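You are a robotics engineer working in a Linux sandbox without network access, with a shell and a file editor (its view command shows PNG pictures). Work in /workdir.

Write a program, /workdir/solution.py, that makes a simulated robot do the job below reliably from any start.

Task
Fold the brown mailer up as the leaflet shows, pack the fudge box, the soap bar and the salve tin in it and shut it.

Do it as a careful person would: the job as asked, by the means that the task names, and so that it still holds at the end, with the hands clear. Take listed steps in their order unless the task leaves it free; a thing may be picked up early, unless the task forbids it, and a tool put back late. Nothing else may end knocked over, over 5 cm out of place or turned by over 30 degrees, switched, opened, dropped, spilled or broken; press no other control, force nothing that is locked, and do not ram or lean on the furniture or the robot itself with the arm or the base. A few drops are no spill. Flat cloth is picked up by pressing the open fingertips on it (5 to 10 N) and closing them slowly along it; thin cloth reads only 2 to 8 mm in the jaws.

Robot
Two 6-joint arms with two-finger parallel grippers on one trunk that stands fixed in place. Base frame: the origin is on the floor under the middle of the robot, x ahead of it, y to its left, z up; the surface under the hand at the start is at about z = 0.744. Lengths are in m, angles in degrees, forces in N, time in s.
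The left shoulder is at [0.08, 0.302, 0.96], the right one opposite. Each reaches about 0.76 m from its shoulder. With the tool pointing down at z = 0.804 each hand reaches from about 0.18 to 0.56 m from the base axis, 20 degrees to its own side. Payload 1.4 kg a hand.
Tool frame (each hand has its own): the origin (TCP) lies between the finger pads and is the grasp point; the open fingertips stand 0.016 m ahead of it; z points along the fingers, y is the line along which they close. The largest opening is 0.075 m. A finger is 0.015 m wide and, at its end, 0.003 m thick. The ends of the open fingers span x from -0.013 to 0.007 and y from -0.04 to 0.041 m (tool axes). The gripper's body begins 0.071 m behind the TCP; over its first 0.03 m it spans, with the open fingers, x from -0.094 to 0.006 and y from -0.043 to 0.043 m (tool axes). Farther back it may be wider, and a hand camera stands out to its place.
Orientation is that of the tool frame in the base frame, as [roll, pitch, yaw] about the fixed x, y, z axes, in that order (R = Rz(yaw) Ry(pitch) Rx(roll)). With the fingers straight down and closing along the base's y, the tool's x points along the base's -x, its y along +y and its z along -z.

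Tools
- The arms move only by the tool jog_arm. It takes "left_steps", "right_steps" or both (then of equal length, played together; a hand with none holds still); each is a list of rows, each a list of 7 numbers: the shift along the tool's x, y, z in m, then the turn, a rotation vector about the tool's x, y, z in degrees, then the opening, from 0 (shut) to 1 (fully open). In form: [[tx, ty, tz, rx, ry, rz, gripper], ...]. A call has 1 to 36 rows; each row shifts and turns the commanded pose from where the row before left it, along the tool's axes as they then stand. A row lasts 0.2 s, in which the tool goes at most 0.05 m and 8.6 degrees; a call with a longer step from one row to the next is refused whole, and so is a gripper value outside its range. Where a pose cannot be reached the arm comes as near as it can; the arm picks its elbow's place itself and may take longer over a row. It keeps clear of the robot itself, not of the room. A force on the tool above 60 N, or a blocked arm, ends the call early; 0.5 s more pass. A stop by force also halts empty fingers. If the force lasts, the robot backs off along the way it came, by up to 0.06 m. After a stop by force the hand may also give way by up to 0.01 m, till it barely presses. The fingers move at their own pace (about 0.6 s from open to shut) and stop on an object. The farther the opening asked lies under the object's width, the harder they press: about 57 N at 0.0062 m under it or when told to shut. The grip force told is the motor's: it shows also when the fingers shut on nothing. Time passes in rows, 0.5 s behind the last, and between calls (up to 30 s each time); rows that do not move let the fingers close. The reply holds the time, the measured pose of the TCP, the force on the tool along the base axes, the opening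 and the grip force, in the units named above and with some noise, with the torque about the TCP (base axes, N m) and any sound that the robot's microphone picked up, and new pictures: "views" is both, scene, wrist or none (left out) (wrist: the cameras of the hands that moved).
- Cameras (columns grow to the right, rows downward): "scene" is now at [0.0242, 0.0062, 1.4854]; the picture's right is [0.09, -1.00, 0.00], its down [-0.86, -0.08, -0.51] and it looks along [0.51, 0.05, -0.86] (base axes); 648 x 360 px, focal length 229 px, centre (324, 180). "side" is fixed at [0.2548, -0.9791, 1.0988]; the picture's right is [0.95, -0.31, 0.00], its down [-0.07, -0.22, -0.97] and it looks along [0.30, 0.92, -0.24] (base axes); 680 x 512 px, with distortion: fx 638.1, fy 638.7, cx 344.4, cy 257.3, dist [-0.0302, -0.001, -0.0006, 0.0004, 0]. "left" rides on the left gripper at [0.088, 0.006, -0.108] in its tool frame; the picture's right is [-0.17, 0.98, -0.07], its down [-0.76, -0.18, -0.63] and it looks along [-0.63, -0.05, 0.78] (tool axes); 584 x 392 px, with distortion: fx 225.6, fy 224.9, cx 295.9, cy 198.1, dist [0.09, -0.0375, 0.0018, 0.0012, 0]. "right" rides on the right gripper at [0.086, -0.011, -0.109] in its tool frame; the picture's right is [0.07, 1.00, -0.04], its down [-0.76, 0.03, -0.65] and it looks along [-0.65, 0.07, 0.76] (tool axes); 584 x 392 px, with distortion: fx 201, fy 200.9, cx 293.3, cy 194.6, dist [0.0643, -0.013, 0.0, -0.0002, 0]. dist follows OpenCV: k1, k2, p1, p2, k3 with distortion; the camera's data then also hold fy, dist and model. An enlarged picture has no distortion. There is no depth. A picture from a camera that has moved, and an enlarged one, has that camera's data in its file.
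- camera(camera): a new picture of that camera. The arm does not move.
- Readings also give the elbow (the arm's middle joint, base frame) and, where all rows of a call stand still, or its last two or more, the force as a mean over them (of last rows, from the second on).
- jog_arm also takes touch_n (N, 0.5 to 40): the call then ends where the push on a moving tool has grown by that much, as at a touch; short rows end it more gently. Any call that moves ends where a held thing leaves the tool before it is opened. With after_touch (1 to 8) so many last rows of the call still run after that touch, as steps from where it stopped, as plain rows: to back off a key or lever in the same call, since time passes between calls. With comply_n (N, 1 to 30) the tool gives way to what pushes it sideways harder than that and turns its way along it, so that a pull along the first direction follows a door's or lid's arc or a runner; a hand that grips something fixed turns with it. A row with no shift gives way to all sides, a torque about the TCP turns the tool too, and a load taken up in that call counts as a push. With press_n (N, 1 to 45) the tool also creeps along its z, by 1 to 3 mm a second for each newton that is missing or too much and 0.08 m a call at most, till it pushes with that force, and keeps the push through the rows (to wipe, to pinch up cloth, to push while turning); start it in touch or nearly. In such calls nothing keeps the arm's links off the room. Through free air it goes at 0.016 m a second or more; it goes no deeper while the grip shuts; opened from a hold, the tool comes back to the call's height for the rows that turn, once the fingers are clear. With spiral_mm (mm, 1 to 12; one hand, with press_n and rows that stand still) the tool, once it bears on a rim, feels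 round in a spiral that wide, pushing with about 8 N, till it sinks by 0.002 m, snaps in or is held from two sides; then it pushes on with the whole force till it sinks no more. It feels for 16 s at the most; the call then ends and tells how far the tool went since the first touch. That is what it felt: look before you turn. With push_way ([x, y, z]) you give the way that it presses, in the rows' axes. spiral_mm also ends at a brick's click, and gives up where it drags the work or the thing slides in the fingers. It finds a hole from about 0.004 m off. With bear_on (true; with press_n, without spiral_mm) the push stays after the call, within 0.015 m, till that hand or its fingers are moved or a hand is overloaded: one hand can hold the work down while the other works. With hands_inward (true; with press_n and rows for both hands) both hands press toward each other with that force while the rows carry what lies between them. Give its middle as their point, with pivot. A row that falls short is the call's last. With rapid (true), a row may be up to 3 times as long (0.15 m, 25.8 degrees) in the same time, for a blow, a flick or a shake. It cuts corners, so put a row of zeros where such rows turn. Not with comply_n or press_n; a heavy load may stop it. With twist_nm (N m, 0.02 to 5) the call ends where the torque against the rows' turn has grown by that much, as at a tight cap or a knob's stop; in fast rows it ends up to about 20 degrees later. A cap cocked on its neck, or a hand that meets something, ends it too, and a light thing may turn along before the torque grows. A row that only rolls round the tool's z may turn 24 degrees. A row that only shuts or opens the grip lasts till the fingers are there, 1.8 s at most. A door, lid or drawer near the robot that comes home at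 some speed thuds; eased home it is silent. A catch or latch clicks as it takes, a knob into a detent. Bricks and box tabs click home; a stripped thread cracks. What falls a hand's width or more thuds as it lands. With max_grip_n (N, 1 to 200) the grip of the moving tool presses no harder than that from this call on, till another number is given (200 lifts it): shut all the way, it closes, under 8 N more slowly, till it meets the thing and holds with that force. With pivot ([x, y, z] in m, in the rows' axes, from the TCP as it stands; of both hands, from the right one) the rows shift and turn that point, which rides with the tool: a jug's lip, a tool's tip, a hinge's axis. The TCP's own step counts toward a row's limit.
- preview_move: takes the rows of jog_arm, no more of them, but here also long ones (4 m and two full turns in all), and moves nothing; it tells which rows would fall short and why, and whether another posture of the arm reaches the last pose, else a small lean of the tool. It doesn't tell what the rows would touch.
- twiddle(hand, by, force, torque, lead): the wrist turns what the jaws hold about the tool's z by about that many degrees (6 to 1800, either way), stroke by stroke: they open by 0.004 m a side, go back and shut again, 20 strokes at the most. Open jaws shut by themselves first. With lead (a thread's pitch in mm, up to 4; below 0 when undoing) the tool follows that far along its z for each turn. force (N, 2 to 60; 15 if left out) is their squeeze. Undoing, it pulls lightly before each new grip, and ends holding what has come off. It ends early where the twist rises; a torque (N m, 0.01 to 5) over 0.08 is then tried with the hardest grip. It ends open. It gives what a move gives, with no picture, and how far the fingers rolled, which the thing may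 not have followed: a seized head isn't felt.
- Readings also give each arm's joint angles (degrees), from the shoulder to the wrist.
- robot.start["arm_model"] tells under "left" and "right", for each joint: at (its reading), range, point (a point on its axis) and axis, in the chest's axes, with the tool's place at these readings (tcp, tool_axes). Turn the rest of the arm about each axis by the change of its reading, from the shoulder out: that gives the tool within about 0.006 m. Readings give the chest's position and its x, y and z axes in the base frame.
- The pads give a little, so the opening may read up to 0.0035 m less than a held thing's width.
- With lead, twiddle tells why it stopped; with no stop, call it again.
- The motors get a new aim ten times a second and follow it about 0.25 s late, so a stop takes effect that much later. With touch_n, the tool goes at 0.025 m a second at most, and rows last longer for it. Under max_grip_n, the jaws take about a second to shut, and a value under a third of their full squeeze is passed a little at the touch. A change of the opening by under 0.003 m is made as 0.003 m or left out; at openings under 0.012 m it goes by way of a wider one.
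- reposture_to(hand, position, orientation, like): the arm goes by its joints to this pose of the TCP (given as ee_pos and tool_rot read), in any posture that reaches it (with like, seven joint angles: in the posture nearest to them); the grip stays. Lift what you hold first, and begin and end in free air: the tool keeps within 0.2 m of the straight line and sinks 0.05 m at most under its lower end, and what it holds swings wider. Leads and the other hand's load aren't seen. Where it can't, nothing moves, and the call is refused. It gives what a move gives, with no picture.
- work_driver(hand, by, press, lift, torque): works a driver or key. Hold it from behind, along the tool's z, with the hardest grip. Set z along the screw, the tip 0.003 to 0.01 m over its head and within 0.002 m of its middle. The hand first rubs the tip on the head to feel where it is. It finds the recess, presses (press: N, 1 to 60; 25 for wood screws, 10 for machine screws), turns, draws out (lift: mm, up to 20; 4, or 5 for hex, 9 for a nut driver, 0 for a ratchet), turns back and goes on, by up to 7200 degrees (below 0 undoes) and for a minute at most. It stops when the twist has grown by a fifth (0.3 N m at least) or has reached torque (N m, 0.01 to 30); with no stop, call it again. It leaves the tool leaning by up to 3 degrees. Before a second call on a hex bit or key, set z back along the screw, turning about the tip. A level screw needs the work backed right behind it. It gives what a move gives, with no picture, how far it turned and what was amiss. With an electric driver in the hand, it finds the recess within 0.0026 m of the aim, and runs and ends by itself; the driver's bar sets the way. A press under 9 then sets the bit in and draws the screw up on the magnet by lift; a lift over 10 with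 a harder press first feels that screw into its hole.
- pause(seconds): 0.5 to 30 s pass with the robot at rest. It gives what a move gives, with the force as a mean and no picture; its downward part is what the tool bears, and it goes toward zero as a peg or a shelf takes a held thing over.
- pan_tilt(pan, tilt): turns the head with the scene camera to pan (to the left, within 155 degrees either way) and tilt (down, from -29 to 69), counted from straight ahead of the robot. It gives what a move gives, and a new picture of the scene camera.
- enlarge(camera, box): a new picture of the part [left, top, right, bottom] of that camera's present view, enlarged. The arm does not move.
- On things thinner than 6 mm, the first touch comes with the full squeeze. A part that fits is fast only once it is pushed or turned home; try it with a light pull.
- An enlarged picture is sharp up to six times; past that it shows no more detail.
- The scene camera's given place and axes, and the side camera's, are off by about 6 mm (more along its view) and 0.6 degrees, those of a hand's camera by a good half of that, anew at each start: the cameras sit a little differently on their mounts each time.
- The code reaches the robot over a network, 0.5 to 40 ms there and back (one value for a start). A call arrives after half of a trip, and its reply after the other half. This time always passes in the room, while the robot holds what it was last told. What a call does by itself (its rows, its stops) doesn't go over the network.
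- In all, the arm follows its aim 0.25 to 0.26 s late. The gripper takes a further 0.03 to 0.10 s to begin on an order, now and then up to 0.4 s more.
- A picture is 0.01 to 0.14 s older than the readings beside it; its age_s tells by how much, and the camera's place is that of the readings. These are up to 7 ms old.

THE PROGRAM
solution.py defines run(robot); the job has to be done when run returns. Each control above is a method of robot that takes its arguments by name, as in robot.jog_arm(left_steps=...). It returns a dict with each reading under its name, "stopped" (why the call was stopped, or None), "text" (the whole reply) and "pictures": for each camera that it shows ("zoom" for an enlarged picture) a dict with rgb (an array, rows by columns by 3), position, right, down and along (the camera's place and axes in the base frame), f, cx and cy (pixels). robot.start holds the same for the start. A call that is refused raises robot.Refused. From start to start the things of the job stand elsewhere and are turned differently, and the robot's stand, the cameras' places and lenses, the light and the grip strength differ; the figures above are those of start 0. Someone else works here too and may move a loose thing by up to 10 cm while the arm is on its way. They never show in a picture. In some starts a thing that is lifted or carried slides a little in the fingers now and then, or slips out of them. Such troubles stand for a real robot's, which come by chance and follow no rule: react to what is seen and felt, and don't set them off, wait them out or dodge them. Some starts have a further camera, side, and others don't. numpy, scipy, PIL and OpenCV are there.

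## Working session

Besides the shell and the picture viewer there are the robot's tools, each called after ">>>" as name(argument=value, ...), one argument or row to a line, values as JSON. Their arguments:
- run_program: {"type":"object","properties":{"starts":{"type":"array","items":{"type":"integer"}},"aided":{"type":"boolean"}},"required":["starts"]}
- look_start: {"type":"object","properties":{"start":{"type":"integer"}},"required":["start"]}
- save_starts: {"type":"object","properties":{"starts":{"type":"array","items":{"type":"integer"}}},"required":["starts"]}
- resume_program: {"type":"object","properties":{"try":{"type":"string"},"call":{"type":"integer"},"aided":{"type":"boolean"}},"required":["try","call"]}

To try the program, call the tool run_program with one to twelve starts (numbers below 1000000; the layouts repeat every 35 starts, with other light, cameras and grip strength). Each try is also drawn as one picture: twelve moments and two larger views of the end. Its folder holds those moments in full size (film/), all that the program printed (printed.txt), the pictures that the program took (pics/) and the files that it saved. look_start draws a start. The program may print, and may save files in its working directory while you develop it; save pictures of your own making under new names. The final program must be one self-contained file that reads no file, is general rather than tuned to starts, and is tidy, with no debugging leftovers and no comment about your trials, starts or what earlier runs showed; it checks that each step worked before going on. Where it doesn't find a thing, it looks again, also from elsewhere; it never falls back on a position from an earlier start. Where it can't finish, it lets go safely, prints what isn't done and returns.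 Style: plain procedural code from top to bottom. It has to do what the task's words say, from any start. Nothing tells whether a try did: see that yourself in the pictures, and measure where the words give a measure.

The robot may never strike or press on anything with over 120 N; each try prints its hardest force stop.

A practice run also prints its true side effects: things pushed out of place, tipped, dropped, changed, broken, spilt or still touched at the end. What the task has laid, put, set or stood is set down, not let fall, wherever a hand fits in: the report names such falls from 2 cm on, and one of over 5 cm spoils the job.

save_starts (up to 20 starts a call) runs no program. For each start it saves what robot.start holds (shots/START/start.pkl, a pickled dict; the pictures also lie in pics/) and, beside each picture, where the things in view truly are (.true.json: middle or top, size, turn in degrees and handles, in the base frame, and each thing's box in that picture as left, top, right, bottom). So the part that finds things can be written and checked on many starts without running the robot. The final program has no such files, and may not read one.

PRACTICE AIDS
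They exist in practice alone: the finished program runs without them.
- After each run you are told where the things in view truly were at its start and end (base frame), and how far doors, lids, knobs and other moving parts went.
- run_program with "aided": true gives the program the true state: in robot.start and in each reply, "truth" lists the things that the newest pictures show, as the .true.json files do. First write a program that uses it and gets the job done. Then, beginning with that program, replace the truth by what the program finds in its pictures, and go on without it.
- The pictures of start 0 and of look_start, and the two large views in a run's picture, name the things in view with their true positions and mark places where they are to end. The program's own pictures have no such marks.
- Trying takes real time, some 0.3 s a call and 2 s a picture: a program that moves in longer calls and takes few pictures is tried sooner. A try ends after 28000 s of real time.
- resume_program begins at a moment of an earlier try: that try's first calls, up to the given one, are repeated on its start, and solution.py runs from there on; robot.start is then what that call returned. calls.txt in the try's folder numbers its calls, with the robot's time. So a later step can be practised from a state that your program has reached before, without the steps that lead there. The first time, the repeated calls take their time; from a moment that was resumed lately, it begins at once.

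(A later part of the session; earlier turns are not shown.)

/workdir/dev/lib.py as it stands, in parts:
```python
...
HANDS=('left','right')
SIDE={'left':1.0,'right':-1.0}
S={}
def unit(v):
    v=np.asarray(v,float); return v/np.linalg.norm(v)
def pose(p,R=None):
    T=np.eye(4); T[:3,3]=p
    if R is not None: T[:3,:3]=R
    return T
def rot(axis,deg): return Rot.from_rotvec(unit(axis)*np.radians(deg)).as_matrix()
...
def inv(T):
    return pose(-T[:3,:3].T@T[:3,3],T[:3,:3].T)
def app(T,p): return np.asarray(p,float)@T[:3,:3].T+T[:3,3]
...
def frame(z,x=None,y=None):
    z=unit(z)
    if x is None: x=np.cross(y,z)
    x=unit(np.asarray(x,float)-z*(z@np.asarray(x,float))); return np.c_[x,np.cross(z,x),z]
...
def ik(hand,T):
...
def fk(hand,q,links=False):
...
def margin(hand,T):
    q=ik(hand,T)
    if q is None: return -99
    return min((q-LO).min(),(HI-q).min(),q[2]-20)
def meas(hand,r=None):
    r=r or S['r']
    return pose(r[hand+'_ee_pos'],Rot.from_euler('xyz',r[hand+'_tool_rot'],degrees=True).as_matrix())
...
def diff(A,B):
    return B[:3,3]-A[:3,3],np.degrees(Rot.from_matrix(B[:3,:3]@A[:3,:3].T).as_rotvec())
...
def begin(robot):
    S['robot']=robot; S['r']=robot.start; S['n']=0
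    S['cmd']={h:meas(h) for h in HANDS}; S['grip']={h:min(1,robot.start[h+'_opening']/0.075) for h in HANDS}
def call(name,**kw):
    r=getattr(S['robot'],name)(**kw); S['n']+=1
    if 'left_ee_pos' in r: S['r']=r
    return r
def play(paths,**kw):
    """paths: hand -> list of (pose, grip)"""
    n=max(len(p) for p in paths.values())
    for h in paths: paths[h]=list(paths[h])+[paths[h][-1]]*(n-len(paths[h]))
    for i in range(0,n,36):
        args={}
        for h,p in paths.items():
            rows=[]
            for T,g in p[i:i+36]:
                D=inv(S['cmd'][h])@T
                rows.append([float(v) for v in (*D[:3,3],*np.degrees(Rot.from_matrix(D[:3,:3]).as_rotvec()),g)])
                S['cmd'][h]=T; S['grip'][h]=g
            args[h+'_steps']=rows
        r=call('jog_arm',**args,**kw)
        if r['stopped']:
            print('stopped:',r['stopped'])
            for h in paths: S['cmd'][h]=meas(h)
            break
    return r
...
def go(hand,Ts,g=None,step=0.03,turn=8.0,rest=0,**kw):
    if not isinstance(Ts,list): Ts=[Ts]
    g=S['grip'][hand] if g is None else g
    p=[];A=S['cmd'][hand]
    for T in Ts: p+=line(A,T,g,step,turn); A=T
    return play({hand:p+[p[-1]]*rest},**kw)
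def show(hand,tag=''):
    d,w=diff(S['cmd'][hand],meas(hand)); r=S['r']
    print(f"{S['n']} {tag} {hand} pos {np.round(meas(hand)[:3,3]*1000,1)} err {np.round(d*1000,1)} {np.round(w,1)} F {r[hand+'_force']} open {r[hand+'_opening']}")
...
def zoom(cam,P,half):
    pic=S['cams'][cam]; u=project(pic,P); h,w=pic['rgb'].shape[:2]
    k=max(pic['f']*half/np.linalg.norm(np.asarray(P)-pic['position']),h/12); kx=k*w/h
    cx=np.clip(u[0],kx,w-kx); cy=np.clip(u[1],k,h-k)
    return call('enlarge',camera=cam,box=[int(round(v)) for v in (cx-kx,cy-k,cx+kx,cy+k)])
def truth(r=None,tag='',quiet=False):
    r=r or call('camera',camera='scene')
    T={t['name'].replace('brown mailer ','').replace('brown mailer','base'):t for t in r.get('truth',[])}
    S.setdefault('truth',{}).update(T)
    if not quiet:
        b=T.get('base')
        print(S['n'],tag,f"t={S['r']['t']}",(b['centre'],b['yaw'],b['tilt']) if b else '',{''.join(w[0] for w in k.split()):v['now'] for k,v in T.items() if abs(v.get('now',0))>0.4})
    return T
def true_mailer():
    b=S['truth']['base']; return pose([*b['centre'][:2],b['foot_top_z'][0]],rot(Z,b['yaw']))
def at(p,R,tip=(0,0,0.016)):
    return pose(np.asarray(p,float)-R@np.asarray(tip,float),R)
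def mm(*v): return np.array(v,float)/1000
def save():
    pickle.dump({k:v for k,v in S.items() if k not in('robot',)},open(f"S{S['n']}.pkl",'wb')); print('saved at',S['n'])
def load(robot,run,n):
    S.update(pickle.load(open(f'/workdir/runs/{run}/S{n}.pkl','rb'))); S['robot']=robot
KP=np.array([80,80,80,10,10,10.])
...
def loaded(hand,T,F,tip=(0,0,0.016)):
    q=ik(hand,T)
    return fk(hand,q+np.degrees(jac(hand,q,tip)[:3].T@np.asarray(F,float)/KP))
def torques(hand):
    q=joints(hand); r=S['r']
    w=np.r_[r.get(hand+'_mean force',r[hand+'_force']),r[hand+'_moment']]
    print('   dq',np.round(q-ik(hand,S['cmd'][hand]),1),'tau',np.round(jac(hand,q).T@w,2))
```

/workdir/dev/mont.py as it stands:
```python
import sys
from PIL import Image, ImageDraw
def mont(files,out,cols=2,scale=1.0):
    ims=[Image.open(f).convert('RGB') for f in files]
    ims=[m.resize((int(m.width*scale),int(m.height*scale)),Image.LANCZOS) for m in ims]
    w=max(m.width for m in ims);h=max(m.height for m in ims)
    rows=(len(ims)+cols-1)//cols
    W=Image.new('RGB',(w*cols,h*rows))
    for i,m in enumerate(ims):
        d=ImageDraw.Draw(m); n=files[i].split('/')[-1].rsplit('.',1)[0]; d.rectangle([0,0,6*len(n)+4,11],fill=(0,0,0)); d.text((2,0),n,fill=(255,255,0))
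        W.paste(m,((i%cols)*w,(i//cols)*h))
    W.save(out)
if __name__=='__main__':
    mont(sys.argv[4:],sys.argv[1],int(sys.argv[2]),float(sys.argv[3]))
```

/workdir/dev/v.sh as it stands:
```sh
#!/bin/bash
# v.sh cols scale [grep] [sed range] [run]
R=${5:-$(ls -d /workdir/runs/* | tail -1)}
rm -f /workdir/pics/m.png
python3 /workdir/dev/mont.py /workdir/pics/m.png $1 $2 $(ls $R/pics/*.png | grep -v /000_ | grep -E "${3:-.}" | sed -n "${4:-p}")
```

View /workdir/pics/m.png

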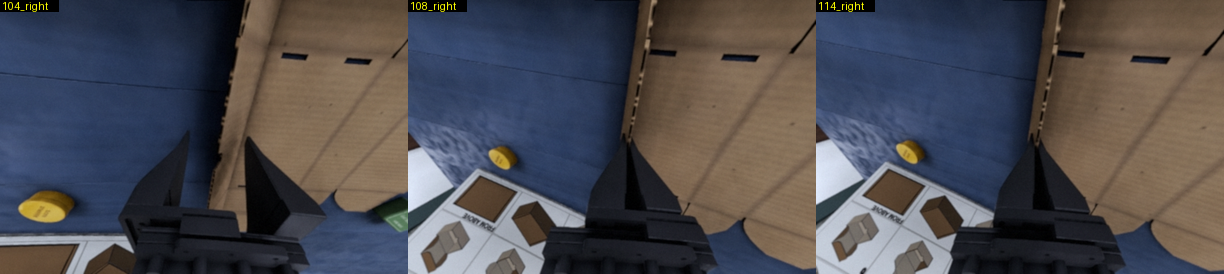

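>>> resume_program(
  try="015_start8",
  call=81,
)

```text
start 8: the program ran to its end; ended at 137 s after 0 calls; force stops 0; side effects: farm box front is still touched; picture: runs/016_start8/film.png
truly, at the start (base frame, m): brown mailer middle [0.368, 0.042, 0.74], turned 1.0 degrees; fudge box middle [0.269, 0.498, 0.75], turned 164.0 degrees; brown mailer inside top [0.368, 0.046, 0.742], turned 1.0 degrees; soap bar middle [0.511, 0.309, 0.749], turned 45.0 degrees; salve tin middle [0.492, -0.259, 0.748], turned 139.0 degrees; brown mailer left front ear middle [0.248, -0.05, 0.74], turned to -0.0 degrees (shut 90.0, open 0.0); brown mailer left outer wall middle [0.237, 0.04, 0.74], turned to -0.0 degrees (shut 90.0, open 0.0); brown mailer front wall middle [0.369, -0.049, 0.74], turned to 0.0 degrees (shut 90.0, open 0.0); brown mailer left wall top middle [0.201, 0.039, 0.74], turned to -0.0 degrees (shut 90.0, open 0.0); brown mailer left inner wall middle [0.166, 0.038, 0.74], turned to -0.0 degrees (shut 90.0, open 0.0); brown mailer left back ear middle [0.245, 0.13, 0.74], turned to 0.0 degrees (shut 90.0, open 0.0); brown mailer lid middle [0.364, 0.223, 0.74], turned to -0.0 degrees (shut 90.0, open 0.0); brown mailer back wall middle [0.366, 0.134, 0.74], turned to -0.0 degrees (shut 90.0, open 0.0); brown mailer left lid wing middle [0.253, 0.222, 0.74], turned to 0.0 degrees (shut 90.0, open 0.0); brown mailer tuck flap middle [0.363, 0.31, 0.74], turned to -0.0 degrees (shut 90.0, open 0.0); brown mailer right front ear middle [0.491, -0.046, 0.74], turned to -0.0 degrees (shut 90.0, open 0.0)
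truly, at the end (base frame, m): brown mailer middle [0.379, 0.056, 0.74], turned -3.0 degrees; fudge box middle [0.269, 0.498, 0.75], turned 164.0 degrees; brown mailer inside top [0.379, 0.06, 0.742], turned -3.0 degrees; soap bar middle [0.53, 0.331, 0.749], turned 53.0 degrees; salve tin middle [0.492, -0.259, 0.748], turned 139.0 degrees; brown mailer front wall middle [0.376, 0.007, 0.771], turned to 106.7 degrees (shut 90.0, open 0.0); brown mailer left front ear middle [0.255, 0.012, 0.77], turned to -0.4 degrees (shut 90.0, open 0.0); brown mailer back wall middle [0.383, 0.148, 0.74], turned to -0.0 degrees (shut 90.0, open 0.0); brown mailer lid middle [0.388, 0.238, 0.741], turned to 0.1 degrees (shut 90.0, open 0.0); brown mailer right front ear middle [0.497, 0.0, 0.77], turned to 0.0 degrees (shut 90.0, open 0.0); brown mailer left outer wall middle [0.248, 0.063, 0.741], turned to 0.7 degrees (shut 90.0, open 0.0); brown mailer right lid wing middle [0.499, 0.233, 0.741], turned to 0.8 degrees (shut 90.0, open 0.0); brown mailer right back ear middle [0.504, 0.141, 0.741], turned to 0.8 degrees (shut 90.0, open 0.0); brown mailer right outer wall middle [0.51, 0.05, 0.741], turned to -0.1 degrees (shut 90.0, open 0.0); brown mailer left lid wing middle [0.277, 0.244, 0.741], turned to 1.3 degrees (shut 90.0, open 0.0); brown mailer left wall top middle [0.212, 0.065, 0.741], turned to 0.0 degrees (shut 90.0, open 0.0)
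truly, parts that move: brown mailer left front ear turns from 90 (shut) to 0 (open) degrees: -0 at the start, -0.4 to -0 on the way, -0.4 at the end; brown mailer left outer wall turns from 90 (shut) to 0 (open) degrees: -0 at the start, -0 to 1.9 on the way, 0.7 at the end; brown mailer front wall turns from 90 (shut) to 0 (open) degrees: 0 at the start, 0 to 106.7 on the way, 106.7 at the end; brown mailer left wall top turns from 90 (shut) to 0 (open) degrees: -0 at the start, -0 to -0 on the way, 0 at the end; brown mailer left inner wall turns from 90 (shut) to 0 (open) degrees: -0 at the start, -0 to -0 on the way, -0 at the end; brown mailer left back ear turns from 90 (shut) to 0 (open) degrees: 0 at the start, 0 to 1.3 on the way, 1.2 at the end; brown mailer lid turns from 90 (shut) to 0 (open) degrees: -0 at the start, -0 to 0.2 on the way, 0.1 at the end; brown mailer back wall turns from 90 (shut) to 0 (open) degrees: -0 at the start, -0 to 0.7 on the way, -0 at the end
t: 137.1
left_ee_pos: [0.3982, 0.1893, 0.8469]
left_tool_rot: [-134.6, -0.8, -178.7]
left_force: [0.6, -0.7, 0.3]
left_moment: [0.02, 0.01, 0.01]
left_opening: 0.0
left_grasp_force: 42.7
left_joint angles: [-1.3, 35.1, 0.0, 102.1, 43.6, 44.6, 0.0]
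left_elbow: [0.2321, 0.304, 1.1759]
right_ee_pos: [0.359, 0.0268, 0.797]
right_tool_rot: [-164.0, -0.5, 179.9]
right_force: [-3.6, -5.4, 6.4]
right_moment: [0.51, 0.29, -0.07]
right_opening: 0.0025
right_grasp_force: 60.4
right_joint angles: [47.2, 72.0, 0.0, 34.7, 85.6, 100.4, 48.4]
right_elbow: [0.2439, -0.1009, 1.0423]
right hand out of reach, approached as far as the arm can: row 9 (row 9: joint 4 at its end (1 is at the shoulder); short by 0.003 m and 3.0 degrees)
right joints allow a turn about the tool's z of: [60.0, 0.0]
chest position: [-0.0001, -0.0003, 0.9601]
chest axes: [[1.0, 0.0, 0.0001], [0.0, 1.0, 0.0], [-0.0001, 0.0, 1.0]]
head pan, tilt: [14.8, 52.1] None
```

```bash
cd /workdir && python3 - <<'E'
s=open('dev/lib.py').read()
s=s.replace("""        if r['stopped']:
            print('stopped:',r['stopped'])""","""        odd=[l for l in r['text'].split('\\n') if not l.startswith(('t:','left_','right_','chest','head','left joints','right joints'))]
        if odd: print(S['n'],'NOTE',odd)
        if r['stopped'] or 'out of reach' in r['text']:
            print('stopped:',r['stopped'])""")
open('dev/lib.py','w').write(s)
E
cat > solution.py <<'E'
import sys; sys.path.insert(0,'/workdir/dev')
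from lib import *
def run(robot):
    load(robot,'015_start8',92); begin(robot); S['n']=76; S['cams']=S['cams']
    h='right'; M=pose([0.368,0.043,0.739]); Rm=np.eye(3)
    RR=lambda t: rot(X,t)@frame(-Z,x=-X)
    def st(tag=''):
        print(S['r'].get('right_mean force'),S['r']['right_moment'],S['r']['right_opening'],end=' '); return truth(call('camera',camera='right'),tag)
    hy=-49
    def P(a,r=50): return mm(-10,hy-r*np.cos(np.radians(a)),r*np.sin(np.radians(a)))
    G=lambda a: M@at(P(a,30),RR(90-a))
    S['cmd'][h]=G(110); S['grip'][h]=0
    for i in range(3):
        call('pause',seconds=30); st('hold'); torques(h)
    play({h:[(G(110-25*u),0.8*u) for u in np.linspace(0.1,1,10)]}); st('out')
    go(h,pose([0,-0.03,0.08])@S['cmd'][h]); st('away')
    M=true_mailer(); Rm=M[:3,:3]
    RL=frame([0,-np.sin(0.5),-np.cos(0.5)],x=-X)
    go('left',M@at(mm(0,110,30),RL),0)
    go('left',M@at(mm(0,110,-8),RL),step=0.005)
    go('left',loaded('left',meas('left'),[0,0,-20]))
    go(h,M@at(mm(-30,-125,70),RR(30)),0)
    go(h,M@at(mm(-30,-125,25),RR(30)),0)
    save()
    P=lambda a,r: mm(-30,hy-r*np.cos(np.radians(a)),r*np.sin(np.radians(a)))
    go(h,[M@at(P(a,45),RR(30)) for a in range(40,91,10)],step=0.005,rest=3); st()
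    for b in (120,150,180,200):
        go(h,[M@at(P(a,50),RR(30)) for a in range(b-20,b+1,10)],step=0.005,rest=3); st(b); show(h)
    call('camera',camera='side')
    go(h,[M@at(P(a,50),RR(30)) for a in range(170,40,-10)],step=0.005,rest=3); st()
    save()
E
```

```text
(no output)
```

>>> resume_program(
  try="015_start8",
  call=76,
  aided=true,
)

```text
start 8: the program ran to its end; ended at 254 s after 28 calls; force stops 0; side effects: farm box back is still touched; picture: runs/017_start8/film.png
truly, at the start (base frame, m): brown mailer middle [0.368, 0.042, 0.74], turned 1.0 degrees; fudge box middle [0.269, 0.498, 0.75], turned 164.0 degrees; brown mailer inside top [0.368, 0.046, 0.742], turned 1.0 degrees; soap bar middle [0.511, 0.309, 0.749], turned 45.0 degrees; salve tin middle [0.492, -0.259, 0.748], turned 139.0 degrees; brown mailer left front ear middle [0.248, -0.05, 0.74], turned to -0.0 degrees (shut 90.0, open 0.0); brown mailer left outer wall middle [0.237, 0.04, 0.74], turned to -0.0 degrees (shut 90.0, open 0.0); brown mailer front wall middle [0.369, -0.049, 0.74], turned to 0.0 degrees (shut 90.0, open 0.0); brown mailer left wall top middle [0.201, 0.039, 0.74], turned to -0.0 degrees (shut 90.0, open 0.0); brown mailer left inner wall middle [0.166, 0.038, 0.74], turned to -0.0 degrees (shut 90.0, open 0.0); brown mailer left back ear middle [0.245, 0.13, 0.74], turned to 0.0 degrees (shut 90.0, open 0.0); brown mailer lid middle [0.364, 0.223, 0.74], turned to -0.0 degrees (shut 90.0, open 0.0); brown mailer back wall middle [0.366, 0.134, 0.74], turned to -0.0 degrees (shut 90.0, open 0.0); brown mailer left lid wing middle [0.253, 0.222, 0.74], turned to 0.0 degrees (shut 90.0, open 0.0); brown mailer tuck flap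 middle [0.363, 0.31, 0.74], turned to -0.0 degrees (shut 90.0, open 0.0); brown mailer right front ear middle [0.491, -0.046, 0.74], turned to -0.0 degrees (shut 90.0, open 0.0)
truly, at the end (base frame, m): brown mailer middle [0.381, 0.065, 0.74], turned -4.0 degrees; fudge box middle [0.269, 0.498, 0.75], turned 164.0 degrees; brown mailer inside top [0.381, 0.069, 0.742], turned -4.0 degrees; soap bar middle [0.53, 0.331, 0.749], turned 53.0 degrees; salve tin middle [0.492, -0.259, 0.748], turned 139.0 degrees; brown mailer back wall middle [0.387, 0.157, 0.74], turned to -0.0 degrees (shut 90.0, open 0.0); brown mailer front wall middle [0.377, 0.004, 0.773], turned to 86.9 degrees (shut 90.0, open 0.0); brown mailer lid middle [0.393, 0.246, 0.74], turned to 0.0 degrees (shut 90.0, open 0.0); brown mailer left front ear middle [0.256, 0.005, 0.771], turned to -16.5 degrees (shut 90.0, open 0.0); brown mailer right back ear middle [0.508, 0.147, 0.741], turned to 0.8 degrees (shut 90.0, open 0.0); brown mailer right lid wing middle [0.504, 0.239, 0.741], turned to 0.8 degrees (shut 90.0, open 0.0); brown mailer left back ear middle [0.266, 0.163, 0.741], turned to 1.2 degrees (shut 90.0, open 0.0); brown mailer left lid wing middle [0.282, 0.254, 0.741], turned to 1.3 degrees (shut 90.0, open 0.0); brown mailer tuck flap middle [0.399, 0.332, 0.74], turned to 0.0 degrees (shut 90.0, open 0.0); brown mailer left outer wall middle [0.25, 0.074, 0.74], turned to 0.0 degrees (shut 90.0, open 0.0); brown mailer right front ear middle [0.496, -0.011, 0.771], turned to -16.5 degrees (shut 90.0, open 0.0)
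truly, parts that move: brown mailer left front ear turns from 90 (shut) to 0 (open) degrees: -0 at the start, -33.7 to -0 on the way, -16.5 at the end; brown mailer left outer wall turns from 90 (shut) to 0 (open) degrees: -0 at the start, -0 to 2 on the way, 0 at the end; brown mailer front wall turns from 90 (shut) to 0 (open) degrees: 0 at the start, 0 to 150.2 on the way, 86.9 at the end; brown mailer left wall top turns from 90 (shut) to 0 (open) degrees: -0 at the start, -0 to -0 on the way, -0 at the end; brown mailer left inner wall turns from 90 (shut) to 0 (open) degrees: -0 at the start, -0 to -0 on the way, -0 at the end; brown mailer left back ear turns from 90 (shut) to 0 (open) degrees: 0 at the start, 0 to 1.2 on the way, 1.2 at the end; brown mailer lid turns from 90 (shut) to 0 (open) degrees: -0 at the start, -0 to 0.2 on the way, 0 at the end; brown mailer back wall turns from 90 (shut) to 0 (open) degrees: -0 at the start, -0 to 0.7 on the way, -0 at the end
[-1.3, -0.79, 3.54] [0.28, 0.33, -0.13] 0.0025 78 hold t=160.7 ([0.381, 0.057, 0.744], -5.0, 2) {'fw': 104.3, 'low': 2.0, 'rlw': 0.8, 'rbe': 0.9, 'llw': 1.6}
   dq [-0.5 -2.2 -1.1 -0.1 -4.7  0.5] tau [ 0.06 -1.24 -0.23  0.64 -0.54 -0.04]
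[-1.45, -0.76, 3.22] [0.26, 0.3, -0.18] 0.0025 80 hold t=191.3 ([0.382, 0.056, 0.744], -5.0, 2) {'fw': 104.5, 'low': 1.9, 'rlw': 0.8, 'rbe': 0.9, 'llw': 1.6}
   dq [-0.5 -2.2 -1.1 -0.1 -4.4  0.5] tau [ 0.06 -1.09 -0.15  0.63 -0.53  0.02]
[-1.34, -0.8, 3.19] [0.29, 0.31, -0.12] 0.0025 82 hold t=221.9 ([0.382, 0.056, 0.743], -5.0, 2) {'fw': 104.6, 'low': 1.8, 'rlw': 0.8, 'rbe': 0.9, 'llw': 1.6}
   dq [-0.5 -2.2 -1.  -0.1 -4.3  0.5] tau [ 0.08 -1.1  -0.17  0.6  -0.53 -0.04]
None [-0.04, 0.02, -0.08] 0.0603 84 out t=224.5 ([0.381, 0.065, 0.74], -4.0, 0) {'fw': 61.1, 'rlw': 0.8, 'rbe': 0.8, 'llw': 1.3, 'lbe': 1.2}
None [0.0, -0.02, 0.05] 0.0603 86 away t=225.7 ([0.381, 0.065, 0.74], -4.0, 0) {'fw': 61.1, 'rlw': 0.8, 'rbe': 0.8, 'llw': 1.3, 'lbe': 1.2}
saved at 91
[-2.36, -3.45, 0.78] [0.02, -0.01, 0.04] 0.0 93  t=237.2 ([0.381, 0.065, 0.741], -4.0, 1) {'bw': 0.6, 'fw': 80.1, 'rbe': 0.8, 'rlw': 0.8, 'lbe': 1.2, 'llw': 1.3}
[-2.4, -5.17, 1.86] [-0.03, -0.03, 0.05] 0.0 95 120 t=239.6 ([0.381, 0.065, 0.74], -4.0, 0) {'fw': 107.5, 'rbe': 0.8, 'rlw': 0.8, 'lbe': 1.2, 'llw': 1.3}
95  right pos [348.4  23.3 795.8] err [ -0.4 -11.9  -0.4] [-1.9  0.8 -0.2] F [-1.1, -4.4, 2.0] open 0.0
[-2.78, -5.47, 5.28] [-0.08, -0.08, -0.03] 0.0 97 150 t=242.0 ([0.381, 0.065, 0.74], -4.0, 0) {'fw': 136.3, 'lfe': -2.4, 'rbe': 0.8, 'rlw': 0.8, 'lbe': 1.2, 'llw': 1.3, 'rfe': -2.4}
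97  right pos [348.8  41.4 785.2] err [ -1.3 -12.    7.3] [-1.4  1.2 -0.3] F [-2.4, -5.6, 4.4] open 0.0
[-2.98, -10.31, 13.31] [-0.13, 0.0, 0.01] 0.0 99 180 t=244.4 ([0.381, 0.065, 0.74], -4.0, 0) {'fw': 145.6, 'lfe': -20.2, 'rbe': 0.8, 'rlw': 0.8, 'lbe': 1.2, 'llw': 1.3, 'rfe': -20.2}
99  right pos [349.   46.1 778.3] err [ -1.6 -14.   25.4] [-0.4  2.9  0. ] F [-2.4, -9.1, 12.1] open 0.0
[-2.19, -11.03, 17.69] [-0.17, 0.02, -0.02] 0.0 101 200 t=246.6 ([0.381, 0.065, 0.74], -4.0, 0) {'fw': 150.1, 'lfe': -33.5, 'rbe': 0.8, 'rlw': 0.8, 'lbe': 1.2, 'llw': 1.3, 'rfe': -33.5}
101  right pos [349.2  46.9 773.9] err [ -1.2 -10.2  38.1] [1.4 4.2 0.2] F [-2.5, -10.9, 16.8] open 0.0
[1.09, 1.13, -0.05] [-0.01, 0.01, -0.05] 0.0 104  t=253.8 ([0.381, 0.065, 0.74], -4.0, 0) {'fw': 86.9, 'lfe': -16.5, 'rbe': 0.8, 'rlw': 0.8, 'lbe': 1.2, 'llw': 1.3, 'rfe': -16.5}
saved at 104
```

```bash
cd /workdir
cat >> dev/lib.py <<'E'
def jpath(hand,A,B,g,step=0.045,turn=8.0):
    qa,qb=ik(hand,A),ik(hand,B)
    Ts=[fk(hand,qa+(qb-qa)*u) for u in np.linspace(0,1,11)]
    n=int(np.ceil(10*max(max(np.linalg.norm(diff(a,b)[0])/step,np.linalg.norm(diff(a,b)[1])/turn) for a,b in zip(Ts,Ts[1:]))))
    return [(fk(hand,qa+(qb-qa)*(i+1)/max(n,1)),g) for i in range(max(n,1))]
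PARK=[-65,5,85,75,90,0]
E
cat > solution.py <<'E'
import sys; sys.path.insert(0,'/workdir/dev')
from lib import *
def run(robot):
    t0=time.time()
    begin(robot); S['cams']=robot.start['pictures']; truth(robot.start); M=true_mailer()
    play({h:jpath(h,S['cmd'][h],fk(h,PARK),1) for h in HANDS})
    D=[('scene',None,zoom('scene',app(M,mm(0,70,0)),0.26))]
    rng=np.random.default_rng(1)
    for h in HANDS:
        for i in range(24):
            while True:
                z=unit([rng.uniform(-0.5,1),-SIDE[h]*rng.uniform(-0.5,1.2),-1]); a=rng.uniform(0,6.28)
                T=at([rng.uniform(0.3,0.5),SIDE[h]*rng.uniform(-0.05,0.2),rng.uniform(0.80,0.88)],frame(z,x=[np.cos(a),np.sin(a),0]))
                c=app(T,[0.1,0,-0.11]); d=T[:3,:3]@unit([-0.3,0,0.9])
                if margin(h,T)<8 or c[2]<0.86 or c[0]<0.22 or d[2]>-0.5 or app(T,[-0.044,0,-0.16])[0]<0.25: continue
                g=app(inv(M),c+d*(M[2,3]-c[2])/d[2])
                if np.hypot(g[0],g[1]-0.06)<0.12 and np.abs(ik(h,T)-ik(h,S['cmd'][h]))[3:].max()<70: break
            r=play({h:jpath(h,S['cmd'][h],T,1)+[(T,1)]*3},views='wrist')
            D.append((h,T,r))
        play({h:jpath(h,S['cmd'][h],fk(h,PARK),1)})
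    pickle.dump((M,D),open('D.pkl','wb')); print(time.time()-t0)
E
```

```text
(no output)
```

>>> run_program(
  starts=[14,26],
  aided=true,
)

```text
start 14: the program ran to its end; ended at 137 s after 52 calls; force stops 0; side effects: none; picture: runs/018_start14/film.png
truly, at the start (base frame, m): brown mailer middle [0.372, 0.011, 0.747], turned -43.0 degrees; fudge box middle [0.382, 0.267, 0.756], turned -124.0 degrees; brown mailer inside top [0.374, 0.013, 0.748], turned -43.0 degrees; soap bar middle [0.337, 0.542, 0.755], turned 157.0 degrees; salve tin middle [0.351, -0.257, 0.755], turned -55.0 degrees; brown mailer front wall middle [0.31, -0.056, 0.747], turned to 0.0 degrees (shut 90.0, open 0.0); brown mailer left lid wing middle [0.414, 0.219, 0.747], turned to 0.0 degrees (shut 90.0, open 0.0); brown mailer left front ear middle [0.222, 0.027, 0.747], turned to -0.0 degrees (shut 90.0, open 0.0); brown mailer left back ear middle [0.344, 0.159, 0.747], turned to 0.0 degrees (shut 90.0, open 0.0); brown mailer right front ear middle [0.399, -0.138, 0.747], turned to -0.0 degrees (shut 90.0, open 0.0); brown mailer left inner wall middle [0.224, 0.148, 0.747], turned to 0.0 degrees (shut 90.0, open 0.0); brown mailer left outer wall middle [0.276, 0.1, 0.747], turned to -0.0 degrees (shut 90.0, open 0.0); brown mailer left wall top middle [0.25, 0.124, 0.747], turned to -0.0 degrees (shut 90.0, open 0.0); brown mailer right outer wall middle [0.468, -0.079, 0.747], turned to -0.0 degrees (shut 90.0, open 0.0); brown mailer lid middle [0.495, 0.143, 0.747], turned to -0.0 degrees (shut 90.0, open 0.0); brown mailer back wall middle [0.434, 0.078, 0.747], turned to -0.0 degrees (shut 90.0, open 0.0)
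truly, at the end (base frame, m): brown mailer middle [0.372, 0.011, 0.747], turned -43.0 degrees; fudge box middle [0.382, 0.267, 0.756], turned -124.0 degrees; brown mailer inside top [0.374, 0.013, 0.748], turned -43.0 degrees; soap bar middle [0.337, 0.542, 0.755], turned 157.0 degrees; salve tin middle [0.351, -0.257, 0.755], turned -55.0 degrees
truly, parts that move: brown mailer front wall turns from 90 (shut) to 0 (open) degrees: 0 at the start, 0 to 0 on the way, 0 at the end; brown mailer left lid wing turns from 90 (shut) to 0 (open) degrees: 0 at the start, 0 to 0 on the way, 0 at the end; brown mailer left front ear turns from 90 (shut) to 0 (open) degrees: -0 at the start, -0 to -0 on the way, -0 at the end; brown mailer left back ear turns from 90 (shut) to 0 (open) degrees: 0 at the start, 0 to 0 on the way, 0 at the end; brown mailer right front ear turns from 90 (shut) to 0 (open) degrees: -0 at the start, -0 to -0 on the way, -0 at the end; brown mailer left inner wall turns from 90 (shut) to 0 (open) degrees: 0 at the start, 0 to 0 on the way, 0 at the end; brown mailer left outer wall turns from 90 (shut) to 0 (open) degrees: -0 at the start, -0 to -0 on the way, -0 at the end; brown mailer left wall top turns from 90 (shut) to 0 (open) degrees: -0 at the start, -0 to -0 on the way, -0 at the end
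0  t=0.0 ([0.372, 0.011, 0.747], -43.0, 0) {}
102.8719093799591

start 26: the program ran to its end; ended at 135 s after 52 calls; force stops 0; side effects: none; picture: runs/018_start26/film.png
truly, at the start (base frame, m): brown mailer middle [0.376, 0.077, 0.737], turned -64.0 degrees; fudge box middle [0.344, 0.386, 0.746], turned -169.0 degrees; brown mailer inside top [0.38, 0.079, 0.738], turned -64.0 degrees; soap bar middle [0.383, 0.308, 0.746], turned 23.0 degrees; salve tin middle [0.487, -0.283, 0.746], turned 120.0 degrees; brown mailer left inner wall middle [0.287, 0.258, 0.737], turned to 0.0 degrees (shut 90.0, open 0.0); brown mailer left wall top middle [0.303, 0.227, 0.737], turned to 0.0 degrees (shut 90.0, open 0.0); brown mailer left outer wall middle [0.318, 0.194, 0.737], turned to -0.0 degrees (shut 90.0, open 0.0); brown mailer right front ear middle [0.349, -0.072, 0.737], turned to -0.0 degrees (shut 90.0, open 0.0); brown mailer front wall middle [0.294, 0.037, 0.737], turned to 0.0 degrees (shut 90.0, open 0.0); brown mailer left back ear middle [0.404, 0.225, 0.737], turned to 0.0 degrees (shut 90.0, open 0.0); brown mailer left front ear middle [0.242, 0.146, 0.737], turned to -0.0 degrees (shut 90.0, open 0.0); brown mailer right outer wall middle [0.434, -0.041, 0.737], turned to -0.0 degrees (shut 90.0, open 0.0); brown mailer right wall top middle [0.45, -0.073, 0.737], turned to 0.0 degrees (shut 90.0, open 0.0); brown mailer left lid wing middle [0.491, 0.257, 0.737], turned to 0.0 degrees (shut 90.0, open 0.0); brown mailer right inner wall middle [0.465, -0.105, 0.737], turned to 0.0 degrees (shut 90.0, open 0.0)
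truly, at the end (base frame, m): brown mailer middle [0.376, 0.077, 0.737], turned -64.0 degrees; fudge box middle [0.344, 0.386, 0.746], turned -169.0 degrees; brown mailer inside top [0.38, 0.079, 0.738], turned -64.0 degrees; soap bar middle [0.383, 0.308, 0.746], turned 23.0 degrees; salve tin middle [0.487, -0.283, 0.746], turned 120.0 degrees; brown mailer left inner wall middle [0.287, 0.258, 0.737], turned to 0.0 degrees (shut 90.0, open 0.0)
truly, parts that move: brown mailer left inner wall turns from 90 (shut) to 0 (open) degrees: 0 at the start, 0 to 0 on the way, 0 at the end; brown mailer left wall top turns from 90 (shut) to 0 (open) degrees: 0 at the start, 0 to 0 on the way, 0 at the end; brown mailer left outer wall turns from 90 (shut) to 0 (open) degrees: -0 at the start, -0 to -0 on the way, -0 at the end; brown mailer right front ear turns from 90 (shut) to 0 (open) degrees: -0 at the start, -0 to -0 on the way, -0 at the end; brown mailer front wall turns from 90 (shut) to 0 (open) degrees: 0 at the start, 0 to 0 on the way, 0 at the end; brown mailer left back ear turns from 90 (shut) to 0 (open) degrees: 0 at the start, 0 to 0 on the way, 0 at the end; brown mailer left front ear turns from 90 (shut) to 0 (open) degrees: -0 at the start, -0 to -0 on the way, -0 at the end; brown mailer right outer wall turns from 90 (shut) to 0 (open) degrees: -0 at the start, -0 to -0 on the way, -0 at the end
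0  t=0.0 ([0.376, 0.077, 0.737], -64.0, 0) {}
102.32533955574036
```

```bash
cd /workdir && dev/v.sh 4 0.6 'right|left' '1~6p'
```

```text
(no output)
```

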